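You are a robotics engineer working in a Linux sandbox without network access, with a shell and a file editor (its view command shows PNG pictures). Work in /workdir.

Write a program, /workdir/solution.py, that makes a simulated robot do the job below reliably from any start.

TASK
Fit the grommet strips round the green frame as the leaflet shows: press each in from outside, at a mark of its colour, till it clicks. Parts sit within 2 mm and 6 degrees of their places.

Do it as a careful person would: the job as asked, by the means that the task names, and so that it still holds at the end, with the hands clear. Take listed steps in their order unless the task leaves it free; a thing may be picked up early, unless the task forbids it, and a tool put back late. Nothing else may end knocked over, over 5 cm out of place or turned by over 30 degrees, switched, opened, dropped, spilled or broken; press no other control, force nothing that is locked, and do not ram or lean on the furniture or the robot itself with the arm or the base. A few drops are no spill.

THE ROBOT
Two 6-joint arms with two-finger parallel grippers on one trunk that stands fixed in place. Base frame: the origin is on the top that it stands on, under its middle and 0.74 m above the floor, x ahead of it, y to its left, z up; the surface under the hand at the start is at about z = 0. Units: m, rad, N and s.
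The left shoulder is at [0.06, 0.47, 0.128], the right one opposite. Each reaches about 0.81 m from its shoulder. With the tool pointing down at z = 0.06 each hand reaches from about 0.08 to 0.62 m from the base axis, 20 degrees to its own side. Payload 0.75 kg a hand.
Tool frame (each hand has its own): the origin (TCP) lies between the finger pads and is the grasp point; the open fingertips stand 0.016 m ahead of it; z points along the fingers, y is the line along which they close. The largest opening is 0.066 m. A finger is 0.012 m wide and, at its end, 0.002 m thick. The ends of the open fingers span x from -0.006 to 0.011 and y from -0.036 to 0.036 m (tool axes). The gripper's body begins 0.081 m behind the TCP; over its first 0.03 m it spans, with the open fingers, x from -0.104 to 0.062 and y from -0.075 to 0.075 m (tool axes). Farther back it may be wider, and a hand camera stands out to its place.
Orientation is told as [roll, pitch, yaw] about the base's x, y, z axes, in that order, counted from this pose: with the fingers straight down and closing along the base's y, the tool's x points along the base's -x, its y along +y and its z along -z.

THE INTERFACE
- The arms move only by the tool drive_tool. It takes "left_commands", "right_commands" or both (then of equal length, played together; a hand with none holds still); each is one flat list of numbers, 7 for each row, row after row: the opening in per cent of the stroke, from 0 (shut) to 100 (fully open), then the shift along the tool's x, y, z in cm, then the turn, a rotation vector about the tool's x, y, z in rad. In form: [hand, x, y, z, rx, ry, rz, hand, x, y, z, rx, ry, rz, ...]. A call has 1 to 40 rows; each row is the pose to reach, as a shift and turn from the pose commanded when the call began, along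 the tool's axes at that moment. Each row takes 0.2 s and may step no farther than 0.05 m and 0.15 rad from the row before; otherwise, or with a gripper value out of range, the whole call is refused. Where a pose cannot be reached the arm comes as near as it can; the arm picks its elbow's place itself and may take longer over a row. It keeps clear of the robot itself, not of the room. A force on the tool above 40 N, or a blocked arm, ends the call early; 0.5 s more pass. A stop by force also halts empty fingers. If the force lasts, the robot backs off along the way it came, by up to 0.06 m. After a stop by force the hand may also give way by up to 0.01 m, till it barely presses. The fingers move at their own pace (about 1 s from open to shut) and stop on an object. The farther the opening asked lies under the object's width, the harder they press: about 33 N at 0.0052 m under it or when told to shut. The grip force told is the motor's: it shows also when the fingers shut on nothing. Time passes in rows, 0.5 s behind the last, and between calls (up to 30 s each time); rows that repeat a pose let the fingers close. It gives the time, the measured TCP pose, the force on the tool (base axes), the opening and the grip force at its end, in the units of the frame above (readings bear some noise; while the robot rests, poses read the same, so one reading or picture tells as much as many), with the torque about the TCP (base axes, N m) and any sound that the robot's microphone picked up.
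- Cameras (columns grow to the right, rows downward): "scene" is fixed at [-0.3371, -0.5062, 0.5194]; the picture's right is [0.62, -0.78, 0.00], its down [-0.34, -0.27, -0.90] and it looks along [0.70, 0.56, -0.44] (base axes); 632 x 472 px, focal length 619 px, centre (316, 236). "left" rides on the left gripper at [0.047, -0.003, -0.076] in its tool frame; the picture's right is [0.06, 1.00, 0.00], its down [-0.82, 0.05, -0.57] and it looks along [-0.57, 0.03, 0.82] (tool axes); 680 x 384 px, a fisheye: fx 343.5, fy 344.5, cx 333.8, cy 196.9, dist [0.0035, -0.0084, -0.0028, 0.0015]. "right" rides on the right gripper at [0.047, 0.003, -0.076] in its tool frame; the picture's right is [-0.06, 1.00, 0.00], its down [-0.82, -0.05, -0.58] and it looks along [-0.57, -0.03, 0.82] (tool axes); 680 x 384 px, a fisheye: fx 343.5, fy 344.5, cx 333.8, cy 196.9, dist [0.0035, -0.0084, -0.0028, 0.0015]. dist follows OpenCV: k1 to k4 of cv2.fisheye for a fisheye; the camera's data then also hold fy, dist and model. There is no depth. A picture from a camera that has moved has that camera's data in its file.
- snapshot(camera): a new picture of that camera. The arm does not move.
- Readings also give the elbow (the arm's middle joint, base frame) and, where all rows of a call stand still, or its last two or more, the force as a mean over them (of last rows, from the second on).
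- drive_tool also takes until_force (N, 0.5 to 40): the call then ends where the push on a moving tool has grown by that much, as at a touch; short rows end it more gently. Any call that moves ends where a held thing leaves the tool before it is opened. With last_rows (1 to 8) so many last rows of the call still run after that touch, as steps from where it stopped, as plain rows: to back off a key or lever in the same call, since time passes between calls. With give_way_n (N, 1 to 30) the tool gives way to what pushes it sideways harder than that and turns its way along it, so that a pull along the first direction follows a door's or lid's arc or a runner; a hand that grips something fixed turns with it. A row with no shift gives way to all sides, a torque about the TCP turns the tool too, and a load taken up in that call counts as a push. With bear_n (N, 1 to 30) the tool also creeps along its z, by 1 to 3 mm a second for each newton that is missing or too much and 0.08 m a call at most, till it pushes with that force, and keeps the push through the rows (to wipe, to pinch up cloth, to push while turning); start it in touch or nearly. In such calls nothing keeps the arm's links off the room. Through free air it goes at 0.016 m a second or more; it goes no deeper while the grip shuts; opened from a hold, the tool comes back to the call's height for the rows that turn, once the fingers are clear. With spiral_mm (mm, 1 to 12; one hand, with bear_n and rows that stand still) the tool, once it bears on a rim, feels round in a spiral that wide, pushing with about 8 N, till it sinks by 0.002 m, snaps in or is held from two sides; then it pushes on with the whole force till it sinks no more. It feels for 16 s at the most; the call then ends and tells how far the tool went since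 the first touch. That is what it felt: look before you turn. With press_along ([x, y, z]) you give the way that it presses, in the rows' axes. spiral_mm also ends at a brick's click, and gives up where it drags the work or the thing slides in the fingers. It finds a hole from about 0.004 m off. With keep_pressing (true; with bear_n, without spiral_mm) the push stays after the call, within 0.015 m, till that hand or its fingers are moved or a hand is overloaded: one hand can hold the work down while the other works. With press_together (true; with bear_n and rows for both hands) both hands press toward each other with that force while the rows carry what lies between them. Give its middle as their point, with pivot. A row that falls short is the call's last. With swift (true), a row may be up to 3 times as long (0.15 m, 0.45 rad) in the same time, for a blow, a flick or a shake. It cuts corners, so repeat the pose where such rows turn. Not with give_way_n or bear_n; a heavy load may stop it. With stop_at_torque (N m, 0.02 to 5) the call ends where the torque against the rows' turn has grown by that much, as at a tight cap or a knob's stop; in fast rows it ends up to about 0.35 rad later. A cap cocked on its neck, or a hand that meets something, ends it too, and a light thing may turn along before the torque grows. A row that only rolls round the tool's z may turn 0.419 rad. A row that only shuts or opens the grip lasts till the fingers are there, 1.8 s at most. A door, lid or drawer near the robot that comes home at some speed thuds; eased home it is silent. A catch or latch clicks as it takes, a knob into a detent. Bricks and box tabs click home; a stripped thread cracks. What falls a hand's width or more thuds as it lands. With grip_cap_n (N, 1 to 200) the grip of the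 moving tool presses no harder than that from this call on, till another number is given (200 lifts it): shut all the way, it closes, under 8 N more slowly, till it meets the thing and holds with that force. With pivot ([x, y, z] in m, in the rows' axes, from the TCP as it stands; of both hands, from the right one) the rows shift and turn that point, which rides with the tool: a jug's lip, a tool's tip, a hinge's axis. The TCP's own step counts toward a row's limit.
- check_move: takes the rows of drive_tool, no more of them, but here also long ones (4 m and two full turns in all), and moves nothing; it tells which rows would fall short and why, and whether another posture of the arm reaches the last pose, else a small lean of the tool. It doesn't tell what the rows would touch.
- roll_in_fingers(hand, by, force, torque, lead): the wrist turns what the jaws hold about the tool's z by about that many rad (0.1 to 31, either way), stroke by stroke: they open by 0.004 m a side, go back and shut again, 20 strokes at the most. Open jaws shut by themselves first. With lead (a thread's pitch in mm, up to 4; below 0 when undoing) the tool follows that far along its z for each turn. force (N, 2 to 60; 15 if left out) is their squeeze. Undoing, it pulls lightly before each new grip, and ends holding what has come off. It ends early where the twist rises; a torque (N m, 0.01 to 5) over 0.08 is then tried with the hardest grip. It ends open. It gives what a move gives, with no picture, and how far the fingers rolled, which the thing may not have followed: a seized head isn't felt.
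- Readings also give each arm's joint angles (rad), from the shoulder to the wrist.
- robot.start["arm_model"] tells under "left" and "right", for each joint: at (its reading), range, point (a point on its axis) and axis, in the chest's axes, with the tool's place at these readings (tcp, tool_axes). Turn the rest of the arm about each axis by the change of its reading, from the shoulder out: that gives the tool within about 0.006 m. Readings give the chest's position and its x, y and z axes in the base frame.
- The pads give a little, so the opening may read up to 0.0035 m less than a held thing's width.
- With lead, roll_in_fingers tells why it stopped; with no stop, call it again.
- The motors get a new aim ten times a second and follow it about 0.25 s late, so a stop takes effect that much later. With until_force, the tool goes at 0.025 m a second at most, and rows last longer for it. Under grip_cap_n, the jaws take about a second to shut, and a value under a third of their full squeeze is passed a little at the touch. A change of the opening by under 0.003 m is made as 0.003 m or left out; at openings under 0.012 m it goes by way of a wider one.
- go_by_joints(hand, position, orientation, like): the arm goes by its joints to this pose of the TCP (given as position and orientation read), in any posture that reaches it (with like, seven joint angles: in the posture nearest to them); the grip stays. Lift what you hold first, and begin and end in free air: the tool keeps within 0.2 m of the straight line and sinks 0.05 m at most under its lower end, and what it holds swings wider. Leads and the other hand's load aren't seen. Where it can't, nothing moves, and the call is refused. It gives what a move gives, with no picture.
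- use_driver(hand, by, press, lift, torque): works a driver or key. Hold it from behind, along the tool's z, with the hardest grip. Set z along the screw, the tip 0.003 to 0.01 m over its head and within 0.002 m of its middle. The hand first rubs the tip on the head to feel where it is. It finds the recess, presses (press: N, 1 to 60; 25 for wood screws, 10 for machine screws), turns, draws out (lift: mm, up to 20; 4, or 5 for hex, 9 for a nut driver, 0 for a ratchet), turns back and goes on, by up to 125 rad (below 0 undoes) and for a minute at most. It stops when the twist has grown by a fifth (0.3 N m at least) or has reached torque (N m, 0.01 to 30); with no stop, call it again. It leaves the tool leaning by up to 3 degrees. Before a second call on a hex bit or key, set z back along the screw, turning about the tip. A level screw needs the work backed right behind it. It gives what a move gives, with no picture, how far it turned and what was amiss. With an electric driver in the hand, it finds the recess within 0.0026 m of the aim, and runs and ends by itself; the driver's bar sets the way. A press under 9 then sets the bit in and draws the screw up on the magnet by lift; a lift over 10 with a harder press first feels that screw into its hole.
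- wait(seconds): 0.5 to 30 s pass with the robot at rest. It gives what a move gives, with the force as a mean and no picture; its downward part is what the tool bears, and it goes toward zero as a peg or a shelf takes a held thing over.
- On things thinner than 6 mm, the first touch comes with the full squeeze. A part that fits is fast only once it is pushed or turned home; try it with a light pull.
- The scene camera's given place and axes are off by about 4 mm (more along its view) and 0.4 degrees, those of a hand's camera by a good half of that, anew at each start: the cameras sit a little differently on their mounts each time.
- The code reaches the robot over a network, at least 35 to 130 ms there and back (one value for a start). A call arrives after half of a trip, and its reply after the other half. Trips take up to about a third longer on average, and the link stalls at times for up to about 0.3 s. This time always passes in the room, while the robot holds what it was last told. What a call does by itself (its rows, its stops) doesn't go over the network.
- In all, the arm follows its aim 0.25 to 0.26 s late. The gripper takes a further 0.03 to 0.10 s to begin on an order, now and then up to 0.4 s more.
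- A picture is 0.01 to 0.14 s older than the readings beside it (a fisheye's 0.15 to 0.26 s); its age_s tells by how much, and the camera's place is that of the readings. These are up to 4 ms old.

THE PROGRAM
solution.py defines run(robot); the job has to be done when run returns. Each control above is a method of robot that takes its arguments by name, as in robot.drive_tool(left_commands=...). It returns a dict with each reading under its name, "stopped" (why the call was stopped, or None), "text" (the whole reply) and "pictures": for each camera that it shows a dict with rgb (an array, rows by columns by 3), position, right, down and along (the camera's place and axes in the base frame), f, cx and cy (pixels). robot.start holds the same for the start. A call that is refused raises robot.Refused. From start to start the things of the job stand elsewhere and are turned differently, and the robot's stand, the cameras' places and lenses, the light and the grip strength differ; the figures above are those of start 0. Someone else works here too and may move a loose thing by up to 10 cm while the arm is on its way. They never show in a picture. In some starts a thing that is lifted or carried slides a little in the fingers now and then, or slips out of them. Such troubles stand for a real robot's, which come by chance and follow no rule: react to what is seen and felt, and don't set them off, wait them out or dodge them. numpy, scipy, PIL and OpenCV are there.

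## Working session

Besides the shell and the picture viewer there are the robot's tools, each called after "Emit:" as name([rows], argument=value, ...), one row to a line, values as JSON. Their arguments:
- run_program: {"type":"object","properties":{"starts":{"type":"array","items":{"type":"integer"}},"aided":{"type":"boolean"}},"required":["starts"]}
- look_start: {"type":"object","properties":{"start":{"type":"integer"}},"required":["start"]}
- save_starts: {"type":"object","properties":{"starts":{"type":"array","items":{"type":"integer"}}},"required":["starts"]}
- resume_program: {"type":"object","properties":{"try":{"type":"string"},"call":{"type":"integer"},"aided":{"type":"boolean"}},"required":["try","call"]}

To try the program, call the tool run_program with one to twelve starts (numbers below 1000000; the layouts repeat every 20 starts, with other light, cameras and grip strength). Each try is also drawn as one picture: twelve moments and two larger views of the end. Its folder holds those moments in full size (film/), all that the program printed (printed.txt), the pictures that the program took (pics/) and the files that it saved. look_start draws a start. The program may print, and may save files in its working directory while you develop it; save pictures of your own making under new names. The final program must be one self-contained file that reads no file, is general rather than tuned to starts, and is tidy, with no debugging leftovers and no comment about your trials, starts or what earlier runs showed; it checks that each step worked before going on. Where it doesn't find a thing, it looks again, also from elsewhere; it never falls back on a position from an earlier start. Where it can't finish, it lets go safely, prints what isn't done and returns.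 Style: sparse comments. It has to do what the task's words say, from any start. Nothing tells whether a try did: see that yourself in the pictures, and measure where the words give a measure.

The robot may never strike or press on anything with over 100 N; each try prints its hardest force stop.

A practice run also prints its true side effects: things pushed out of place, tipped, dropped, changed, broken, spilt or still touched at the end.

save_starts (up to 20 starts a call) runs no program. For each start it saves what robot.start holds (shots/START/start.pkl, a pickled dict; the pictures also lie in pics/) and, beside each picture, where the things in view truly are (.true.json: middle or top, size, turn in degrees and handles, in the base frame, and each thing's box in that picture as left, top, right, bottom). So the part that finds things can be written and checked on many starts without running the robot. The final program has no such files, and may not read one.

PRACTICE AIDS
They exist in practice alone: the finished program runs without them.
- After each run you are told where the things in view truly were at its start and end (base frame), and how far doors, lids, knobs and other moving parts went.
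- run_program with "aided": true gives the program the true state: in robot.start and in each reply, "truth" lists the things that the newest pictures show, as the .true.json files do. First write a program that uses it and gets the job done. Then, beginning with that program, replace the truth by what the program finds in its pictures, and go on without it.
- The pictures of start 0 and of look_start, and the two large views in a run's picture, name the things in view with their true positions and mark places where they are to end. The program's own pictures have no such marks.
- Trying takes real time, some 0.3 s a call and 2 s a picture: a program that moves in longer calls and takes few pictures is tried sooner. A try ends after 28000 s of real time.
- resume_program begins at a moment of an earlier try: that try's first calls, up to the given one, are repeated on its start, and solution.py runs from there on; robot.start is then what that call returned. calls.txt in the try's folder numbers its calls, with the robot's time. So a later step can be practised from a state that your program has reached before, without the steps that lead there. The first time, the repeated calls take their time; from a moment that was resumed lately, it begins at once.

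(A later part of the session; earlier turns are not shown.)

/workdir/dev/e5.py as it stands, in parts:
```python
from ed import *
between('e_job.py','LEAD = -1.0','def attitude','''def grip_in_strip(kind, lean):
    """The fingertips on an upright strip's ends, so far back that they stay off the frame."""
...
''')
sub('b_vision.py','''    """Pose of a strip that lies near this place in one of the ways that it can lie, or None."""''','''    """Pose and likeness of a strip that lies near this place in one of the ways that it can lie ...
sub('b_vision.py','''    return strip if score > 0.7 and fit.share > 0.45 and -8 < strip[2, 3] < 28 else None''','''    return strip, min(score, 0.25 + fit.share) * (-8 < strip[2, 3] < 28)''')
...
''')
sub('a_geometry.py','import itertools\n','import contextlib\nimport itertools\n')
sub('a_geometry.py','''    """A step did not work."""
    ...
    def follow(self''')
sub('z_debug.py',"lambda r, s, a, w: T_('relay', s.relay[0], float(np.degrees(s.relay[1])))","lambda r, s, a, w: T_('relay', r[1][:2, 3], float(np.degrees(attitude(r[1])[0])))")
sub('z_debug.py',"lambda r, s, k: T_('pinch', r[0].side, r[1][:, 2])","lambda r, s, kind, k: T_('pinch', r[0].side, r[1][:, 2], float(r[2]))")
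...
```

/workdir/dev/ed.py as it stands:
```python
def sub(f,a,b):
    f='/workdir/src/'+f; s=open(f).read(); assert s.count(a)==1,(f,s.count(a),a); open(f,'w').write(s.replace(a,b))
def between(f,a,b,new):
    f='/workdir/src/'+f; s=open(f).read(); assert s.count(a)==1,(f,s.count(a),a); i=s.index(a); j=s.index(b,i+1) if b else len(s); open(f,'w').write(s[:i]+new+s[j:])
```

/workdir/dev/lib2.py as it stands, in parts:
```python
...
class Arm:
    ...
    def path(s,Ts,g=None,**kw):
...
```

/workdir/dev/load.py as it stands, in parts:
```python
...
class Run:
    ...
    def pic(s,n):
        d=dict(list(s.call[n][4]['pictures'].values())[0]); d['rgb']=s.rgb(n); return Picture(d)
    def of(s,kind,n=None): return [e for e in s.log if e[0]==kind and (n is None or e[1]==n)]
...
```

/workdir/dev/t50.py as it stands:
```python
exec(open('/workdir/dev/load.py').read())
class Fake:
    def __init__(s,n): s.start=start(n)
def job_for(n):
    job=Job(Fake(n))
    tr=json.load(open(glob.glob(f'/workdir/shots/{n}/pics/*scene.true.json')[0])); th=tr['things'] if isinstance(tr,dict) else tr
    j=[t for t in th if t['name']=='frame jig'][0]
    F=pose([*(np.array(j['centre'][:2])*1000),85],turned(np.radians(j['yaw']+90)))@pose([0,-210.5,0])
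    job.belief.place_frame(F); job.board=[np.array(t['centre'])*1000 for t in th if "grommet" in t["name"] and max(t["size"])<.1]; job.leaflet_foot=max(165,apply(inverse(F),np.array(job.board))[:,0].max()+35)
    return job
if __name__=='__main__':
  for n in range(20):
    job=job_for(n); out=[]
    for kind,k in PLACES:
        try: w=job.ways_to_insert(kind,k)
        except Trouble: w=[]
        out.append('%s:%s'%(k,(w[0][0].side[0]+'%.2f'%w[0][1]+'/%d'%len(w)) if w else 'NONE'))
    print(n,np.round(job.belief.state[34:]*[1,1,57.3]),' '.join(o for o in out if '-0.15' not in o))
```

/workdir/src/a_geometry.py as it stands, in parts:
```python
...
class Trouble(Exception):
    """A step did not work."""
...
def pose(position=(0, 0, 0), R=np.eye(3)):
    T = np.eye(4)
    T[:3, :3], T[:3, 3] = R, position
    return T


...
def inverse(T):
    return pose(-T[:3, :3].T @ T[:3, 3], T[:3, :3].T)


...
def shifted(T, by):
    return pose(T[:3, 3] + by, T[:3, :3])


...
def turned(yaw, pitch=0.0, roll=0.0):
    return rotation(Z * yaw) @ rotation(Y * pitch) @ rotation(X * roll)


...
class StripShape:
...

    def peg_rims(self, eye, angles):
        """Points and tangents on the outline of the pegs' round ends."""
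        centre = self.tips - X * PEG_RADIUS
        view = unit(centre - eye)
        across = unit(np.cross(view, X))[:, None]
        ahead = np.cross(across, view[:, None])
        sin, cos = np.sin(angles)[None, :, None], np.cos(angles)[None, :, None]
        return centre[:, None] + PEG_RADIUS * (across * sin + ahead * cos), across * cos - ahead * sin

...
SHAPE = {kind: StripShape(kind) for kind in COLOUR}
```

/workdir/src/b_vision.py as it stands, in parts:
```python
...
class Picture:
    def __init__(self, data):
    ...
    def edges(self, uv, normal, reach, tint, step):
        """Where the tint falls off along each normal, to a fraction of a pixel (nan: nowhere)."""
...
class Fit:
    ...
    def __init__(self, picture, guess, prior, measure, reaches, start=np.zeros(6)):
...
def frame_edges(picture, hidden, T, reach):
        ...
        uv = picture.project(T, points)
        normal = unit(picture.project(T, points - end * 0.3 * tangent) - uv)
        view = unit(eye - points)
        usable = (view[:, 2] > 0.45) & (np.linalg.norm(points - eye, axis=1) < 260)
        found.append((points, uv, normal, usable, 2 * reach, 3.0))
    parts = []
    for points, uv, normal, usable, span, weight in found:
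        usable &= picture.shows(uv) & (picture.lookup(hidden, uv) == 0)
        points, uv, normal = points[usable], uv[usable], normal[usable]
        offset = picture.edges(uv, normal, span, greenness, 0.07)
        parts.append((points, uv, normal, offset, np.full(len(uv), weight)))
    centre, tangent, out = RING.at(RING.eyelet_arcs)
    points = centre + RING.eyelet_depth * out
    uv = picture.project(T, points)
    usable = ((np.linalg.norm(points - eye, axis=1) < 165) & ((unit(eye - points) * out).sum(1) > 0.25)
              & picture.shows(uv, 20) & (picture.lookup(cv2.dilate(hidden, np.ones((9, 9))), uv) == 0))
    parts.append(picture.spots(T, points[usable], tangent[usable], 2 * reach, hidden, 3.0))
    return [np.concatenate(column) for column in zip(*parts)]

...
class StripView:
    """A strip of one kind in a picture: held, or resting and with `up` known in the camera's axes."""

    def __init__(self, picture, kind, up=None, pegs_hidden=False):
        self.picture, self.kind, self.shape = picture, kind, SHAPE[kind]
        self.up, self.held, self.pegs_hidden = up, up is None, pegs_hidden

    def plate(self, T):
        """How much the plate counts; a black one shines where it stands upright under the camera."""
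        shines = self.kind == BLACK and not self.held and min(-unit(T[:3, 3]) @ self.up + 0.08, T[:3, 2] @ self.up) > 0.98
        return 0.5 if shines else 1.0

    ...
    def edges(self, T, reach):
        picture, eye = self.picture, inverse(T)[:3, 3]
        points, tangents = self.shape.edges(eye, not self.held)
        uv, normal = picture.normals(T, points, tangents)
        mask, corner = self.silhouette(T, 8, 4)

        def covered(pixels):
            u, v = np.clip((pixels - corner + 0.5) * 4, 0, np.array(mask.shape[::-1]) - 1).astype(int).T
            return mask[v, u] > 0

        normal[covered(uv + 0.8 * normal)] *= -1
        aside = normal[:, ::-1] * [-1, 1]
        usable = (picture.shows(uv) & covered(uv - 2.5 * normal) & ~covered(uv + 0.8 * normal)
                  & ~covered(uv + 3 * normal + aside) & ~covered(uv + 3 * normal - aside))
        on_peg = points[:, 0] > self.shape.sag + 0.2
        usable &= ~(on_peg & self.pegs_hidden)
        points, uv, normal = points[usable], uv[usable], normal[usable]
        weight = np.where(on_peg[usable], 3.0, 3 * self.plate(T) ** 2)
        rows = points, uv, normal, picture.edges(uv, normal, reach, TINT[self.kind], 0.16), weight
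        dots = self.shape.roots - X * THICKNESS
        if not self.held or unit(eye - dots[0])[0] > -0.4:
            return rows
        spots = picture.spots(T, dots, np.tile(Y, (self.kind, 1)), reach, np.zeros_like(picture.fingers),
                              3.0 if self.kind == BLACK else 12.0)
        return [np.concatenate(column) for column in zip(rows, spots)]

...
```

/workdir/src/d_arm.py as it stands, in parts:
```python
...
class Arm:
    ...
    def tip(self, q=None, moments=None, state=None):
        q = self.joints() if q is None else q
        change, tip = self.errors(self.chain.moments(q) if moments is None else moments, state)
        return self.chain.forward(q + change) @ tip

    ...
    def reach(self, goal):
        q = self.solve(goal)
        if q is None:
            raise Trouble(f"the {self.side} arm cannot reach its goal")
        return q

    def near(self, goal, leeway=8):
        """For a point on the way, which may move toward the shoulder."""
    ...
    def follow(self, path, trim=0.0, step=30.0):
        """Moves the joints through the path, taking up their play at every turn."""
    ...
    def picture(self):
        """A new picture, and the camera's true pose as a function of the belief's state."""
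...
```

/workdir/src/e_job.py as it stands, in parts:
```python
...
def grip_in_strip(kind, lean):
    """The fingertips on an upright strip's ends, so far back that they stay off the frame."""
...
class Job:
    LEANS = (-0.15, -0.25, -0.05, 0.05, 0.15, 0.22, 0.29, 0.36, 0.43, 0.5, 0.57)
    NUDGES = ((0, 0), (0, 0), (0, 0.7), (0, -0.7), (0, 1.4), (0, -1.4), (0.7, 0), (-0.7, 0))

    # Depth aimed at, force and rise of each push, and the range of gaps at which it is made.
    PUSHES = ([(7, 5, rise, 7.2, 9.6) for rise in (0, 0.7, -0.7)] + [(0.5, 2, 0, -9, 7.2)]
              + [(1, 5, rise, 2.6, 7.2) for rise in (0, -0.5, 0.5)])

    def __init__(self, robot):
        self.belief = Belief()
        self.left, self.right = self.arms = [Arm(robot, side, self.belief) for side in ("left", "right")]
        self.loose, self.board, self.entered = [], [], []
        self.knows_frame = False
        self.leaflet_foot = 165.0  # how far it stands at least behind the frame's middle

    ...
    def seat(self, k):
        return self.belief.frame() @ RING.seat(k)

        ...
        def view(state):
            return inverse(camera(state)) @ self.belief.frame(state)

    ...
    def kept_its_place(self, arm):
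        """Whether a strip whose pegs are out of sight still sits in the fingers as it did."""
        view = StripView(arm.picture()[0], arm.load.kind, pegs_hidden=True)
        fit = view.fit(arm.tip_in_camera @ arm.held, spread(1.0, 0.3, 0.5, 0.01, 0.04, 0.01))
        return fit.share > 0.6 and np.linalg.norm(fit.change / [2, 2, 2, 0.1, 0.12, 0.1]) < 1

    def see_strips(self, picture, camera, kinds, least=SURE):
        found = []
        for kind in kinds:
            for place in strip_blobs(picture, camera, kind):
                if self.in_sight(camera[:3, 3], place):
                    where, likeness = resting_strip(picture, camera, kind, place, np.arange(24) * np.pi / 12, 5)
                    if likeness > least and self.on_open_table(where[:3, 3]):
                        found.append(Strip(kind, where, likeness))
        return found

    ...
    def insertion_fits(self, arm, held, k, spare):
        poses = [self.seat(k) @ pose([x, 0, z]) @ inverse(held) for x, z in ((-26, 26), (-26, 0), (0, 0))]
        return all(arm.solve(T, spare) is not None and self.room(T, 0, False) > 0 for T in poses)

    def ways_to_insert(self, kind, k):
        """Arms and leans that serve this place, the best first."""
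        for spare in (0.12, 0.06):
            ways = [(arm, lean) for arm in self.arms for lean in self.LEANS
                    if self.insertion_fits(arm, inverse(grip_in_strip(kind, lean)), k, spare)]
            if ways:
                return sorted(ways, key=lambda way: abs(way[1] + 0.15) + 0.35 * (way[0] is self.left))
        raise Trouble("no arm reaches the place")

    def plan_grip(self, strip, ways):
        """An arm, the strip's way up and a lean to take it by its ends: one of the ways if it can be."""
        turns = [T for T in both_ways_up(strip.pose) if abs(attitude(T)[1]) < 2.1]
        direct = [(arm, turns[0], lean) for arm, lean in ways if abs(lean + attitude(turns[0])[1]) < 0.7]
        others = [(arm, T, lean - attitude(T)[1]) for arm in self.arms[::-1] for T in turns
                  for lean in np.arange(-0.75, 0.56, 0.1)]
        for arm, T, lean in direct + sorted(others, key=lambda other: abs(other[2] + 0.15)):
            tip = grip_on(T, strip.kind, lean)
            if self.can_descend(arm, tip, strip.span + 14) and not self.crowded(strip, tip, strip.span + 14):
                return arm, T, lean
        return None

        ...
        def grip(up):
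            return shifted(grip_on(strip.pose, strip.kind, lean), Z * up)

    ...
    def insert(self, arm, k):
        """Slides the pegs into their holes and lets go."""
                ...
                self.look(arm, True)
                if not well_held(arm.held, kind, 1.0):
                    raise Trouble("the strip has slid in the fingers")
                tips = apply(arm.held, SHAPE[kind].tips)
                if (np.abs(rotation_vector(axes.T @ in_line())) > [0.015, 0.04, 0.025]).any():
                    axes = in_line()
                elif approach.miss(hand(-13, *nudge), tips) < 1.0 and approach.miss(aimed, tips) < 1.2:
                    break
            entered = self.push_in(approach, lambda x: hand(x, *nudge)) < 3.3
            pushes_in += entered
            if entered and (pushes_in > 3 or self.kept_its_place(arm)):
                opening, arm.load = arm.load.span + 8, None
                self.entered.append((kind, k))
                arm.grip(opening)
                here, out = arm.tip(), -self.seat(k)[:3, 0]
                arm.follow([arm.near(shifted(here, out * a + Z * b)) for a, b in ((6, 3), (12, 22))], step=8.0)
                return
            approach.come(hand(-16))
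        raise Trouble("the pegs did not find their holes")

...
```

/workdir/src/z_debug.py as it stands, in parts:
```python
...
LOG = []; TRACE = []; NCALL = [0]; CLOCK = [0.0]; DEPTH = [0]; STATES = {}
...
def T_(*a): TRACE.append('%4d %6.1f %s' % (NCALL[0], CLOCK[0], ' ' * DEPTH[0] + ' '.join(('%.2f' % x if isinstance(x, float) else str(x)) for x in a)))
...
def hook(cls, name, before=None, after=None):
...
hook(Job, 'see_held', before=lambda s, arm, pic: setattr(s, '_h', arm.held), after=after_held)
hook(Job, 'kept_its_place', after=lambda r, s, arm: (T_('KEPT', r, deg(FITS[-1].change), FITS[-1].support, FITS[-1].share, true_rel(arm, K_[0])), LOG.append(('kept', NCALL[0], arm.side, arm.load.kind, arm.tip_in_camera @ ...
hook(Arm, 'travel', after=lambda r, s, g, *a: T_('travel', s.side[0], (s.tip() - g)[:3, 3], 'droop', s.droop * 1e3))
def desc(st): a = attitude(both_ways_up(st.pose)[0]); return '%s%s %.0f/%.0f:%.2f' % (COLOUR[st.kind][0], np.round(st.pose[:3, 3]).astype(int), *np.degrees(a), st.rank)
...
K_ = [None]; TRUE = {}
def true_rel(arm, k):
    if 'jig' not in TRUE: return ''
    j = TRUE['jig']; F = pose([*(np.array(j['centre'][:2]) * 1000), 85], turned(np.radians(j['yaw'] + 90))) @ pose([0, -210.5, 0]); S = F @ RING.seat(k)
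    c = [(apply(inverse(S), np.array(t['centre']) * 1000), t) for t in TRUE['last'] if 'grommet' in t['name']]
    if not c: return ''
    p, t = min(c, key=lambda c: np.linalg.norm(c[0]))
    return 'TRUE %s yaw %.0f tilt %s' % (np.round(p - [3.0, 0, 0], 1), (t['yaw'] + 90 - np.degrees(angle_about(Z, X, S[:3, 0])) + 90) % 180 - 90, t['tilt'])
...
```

```bash
cd /workdir; cat > /tmp/p.py <<'E'
import sys; sys.path.insert(0,'/workdir/dev')
from ed import *
sub('b_vision.py','''    def __init__(self, picture, kind, up=None, pegs_hidden=False):
        self.picture, self.kind, self.shape = picture, kind, SHAPE[kind]
        self.up, self.held, self.pegs_hidden = up, up is None, pegs_hidden
''','''    def __init__(self, picture, kind, up=None):
        self.picture, self.kind, self.shape = picture, kind, SHAPE[kind]
        self.up, self.held = up, up is None
''')
sub('b_vision.py','''        on_peg = points[:, 0] > self.shape.sag + 0.2
        usable &= ~(on_peg & self.pegs_hidden)
        points, uv, normal = points[usable], uv[usable], normal[usable]
        weight = np.where(on_peg[usable], 3.0, 3 * self.plate(T) ** 2)
''','''        points, uv, normal = points[usable], uv[usable], normal[usable]
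        weight = np.where(self.shape.on_peg(points), 3.0, 3 * self.plate(T) ** 2)
''')
sub('a_geometry.py','''    def peg_rims(''','''    def on_peg(self, points):
        return points[:, 0] > self.sag + 0.2

    def peg_rims(''')
between('e_job.py','        view = StripView(arm.picture()[0]','    def see_strips(','''        view = StripView(arm.picture()[0], arm.load.kind)
        points, _, _, offset, weight = view.edges(arm.tip_in_camera @ arm.held, 6)
        return np.average(np.abs(offset) < 4.5, weights=weight * ~view.shape.on_peg(points) + 1e-6) > 0.5

''')
between('z_debug.py',"hook(Job, 'kept_its_place'","hook(Arm, 'travel'",'''AVG = [0]; _avg = np.average
def average(*a, **k): AVG[0] = _avg(*a, **k); return AVG[0]
np.average = average
hook(Job, 'kept_its_place', after=lambda r, s, arm: (T_('KEPT', r, float(AVG[0]), true_rel(arm, K_[0])), LOG.append(('kept', NCALL[0], arm.side, arm.load.kind, arm.tip_in_camera @ arm.held, None, arm.tip_in_camera))))
''')
sub('e_job.py','NUDGES = ((0, 0), (0, 0), (0, 0.7), (0, -0.7), (0, 1.4), (0, -1.4), (0.7, 0), (-0.7, 0))','NUDGES = ((0, 0.4), (0, 0.4), (0, 1.1), (0, -0.3), (0, 1.7), (0, -0.9), (0.7, 0.4), (-0.7, 0.4))')
sub('e_job.py','''              + [(1, 5, rise, 2.6, 7.2) for rise in (0, -0.5, 0.5)])''','''              + [(1, 5, 0, 3, 7.2), (1, 5, -0.5, 4, 7.2), (1, 5, 0.5, 4, 7.2)])''')
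sub('e_job.py','*nudge)) < 3.3','*nudge)) < 4')
between('e_job.py','                opening, arm.load = arm.load.span + 8','                return\n','''                opening, arm.load = arm.load.span + 18, None
                self.entered.append((kind, k))
                arm.grip(opening)
                here, out = arm.tip(), -self.seat(k)[:3, 0]
                arm.follow([arm.near(shifted(here, 3 * out + Z * up)) for up in (10, 24)], approach.trim, step=8.0)
''')
between('e_job.py','    def ways_to_insert','    def plan_grip','''    def ways_to_insert(self, kind, k):
        """Arms and leans that serve this place, the best first."""
        def cost(way):
            arm, lean = way
            bend = arm.reach(self.seat(k) @ grip_in_strip(kind, lean))[2] - arm.chain.straight
            return abs(lean + 0.15) + max(0, lean - 0.3) + max(0, 0.9 - bend) + 0.35 * (arm is self.left)

        for spare in (0.12, 0.06):
            ways = [(arm, lean) for arm in self.arms for lean in self.LEANS
                    if self.insertion_fits(arm, inverse(grip_in_strip(kind, lean)), k, spare)]
            if ways:
                return sorted(ways, key=cost)
        raise Trouble("no arm reaches the place")

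''')
E
python3 /tmp/p.py; cat > dev/t73.py <<'E'
import sys; sys.path.insert(0,'/workdir/dev')
from load import *
for name in sys.argv[1:]:
    r=Run(name); out=[]
    for e in r.of('kept'):
        p=r.pic(e[1]); v=StripView(p,e[3]); o=[]
        for d in (0,.3,-.3):
            T=e[4]@pose([-2,0,3])@pose(R=turned(0,d))@pose([2,0,-3])
            points,_,_,offset,weight=v.edges(T,6); o.append('%.2f'%np.average(np.abs(offset)<4.5,weights=weight*~v.shape.on_peg(points)+1e-6))
        out.append('%d:%s'%(e[3],'/'.join(o)))
    print(*out)
E
python3 dev/t73.py 037_start6 037_start11; python3 dev/t50.py 2>&1 | sed -n '1p;4p;5p;7p;8p;11p;20p'
```

```text
4:1.00/0.38/1.00 4:1.00/0.57/0.35 3:1.00/0.14/0.59 2:1.00/0.76/0.37
4:1.00/0.31/1.00 4:1.00/0.48/0.25 4:1.00/0.52/0.09 4:1.00/0.96/0.55 4:0.82/0.43/0.00 4:1.00/0.59/0.41 4:1.00/0.57/0.37 4:1.00/0.57/0.35 3:0.92/0.50/0.67 2:1.00/0.90/0.33
0 [340.  98.   0.] 23:l0.22/7 29:l0.29/5 17.5:l0.05/9
3 [290.  98.   0.] 23:l0.05/9 29:r-0.25/8
4 [340.  48.   0.] 23:l0.36/4 17.5:l0.29/7
6 [342.  36.  -5.] 23:l0.43/3 17.5:l0.29/5 12.5:l-0.05/9
7 [249.  67.  -7.] 23:l0.15/14
10 [290.  98.   0.] 23:l0.05/9 29:r-0.25/8
19 [290.  48.   0.] 23:l0.29/9 17.5:l-0.05/9
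```

```bash
cd /workdir; wc -l src/*.py; cat dev/mk.sh; cat dev/sum.sh
```

```text
  214 src/a_geometry.py
  399 src/b_vision.py
   68 src/c_chain.py
  291 src/d_arm.py
  641 src/e_job.py
  121 src/z_debug.py
 1734 total
#!/bin/bash
# mk.sh [extra python]  -> dev build;  mk.sh final -> clean build
cd /workdir/src
if [ "$1" = final ]; then cat [a-y]_*.py > ../solution.py; else ( cat [a-z]_*.py; echo "$1" ) > ../solution.py; fi
python3 -m py_compile ../solution.py; rm -rf ../__pycache__
#!/bin/bash
# one line per place
for r in "$@"; do for d in /workdir/runs/$r*; do echo "## $d"; grep -E "=====|INSERT|PUSH|TROUBLE|grip . 0.00 -> (1[0-3]|[0-9])\.|heard|FAILED|PUT_DOWN|RESCUE|SEARCH_ROUND|SURVEY" $d/trace.txt | sed -n '/=====/,$p' | sed 's/  */ /g; s/ frame \[.*//; s/!! heard: /*/; s/grip . 0.00 -> /w/; s/PUT_DOWN/v/; s/SEARCH_ROUND/SR/; s/ lead .* lean / @/; s/PUSH gap /P/; s/INSERT \(.\).*/\1/; s/TROUBLE [a-z_]* \(.\{,40\}\).*/[\1]/' | awk '{ n=$1; $1=""; t=$2; $2=""; if ($3=="=====") printf "\n%s %d",n,t; printf "%s", $0}' | sed 's/  */ /g; s/===== //; s/ @-0.1[3-7]//g' | cut -c1-${W:-260}; echo; done; done
```

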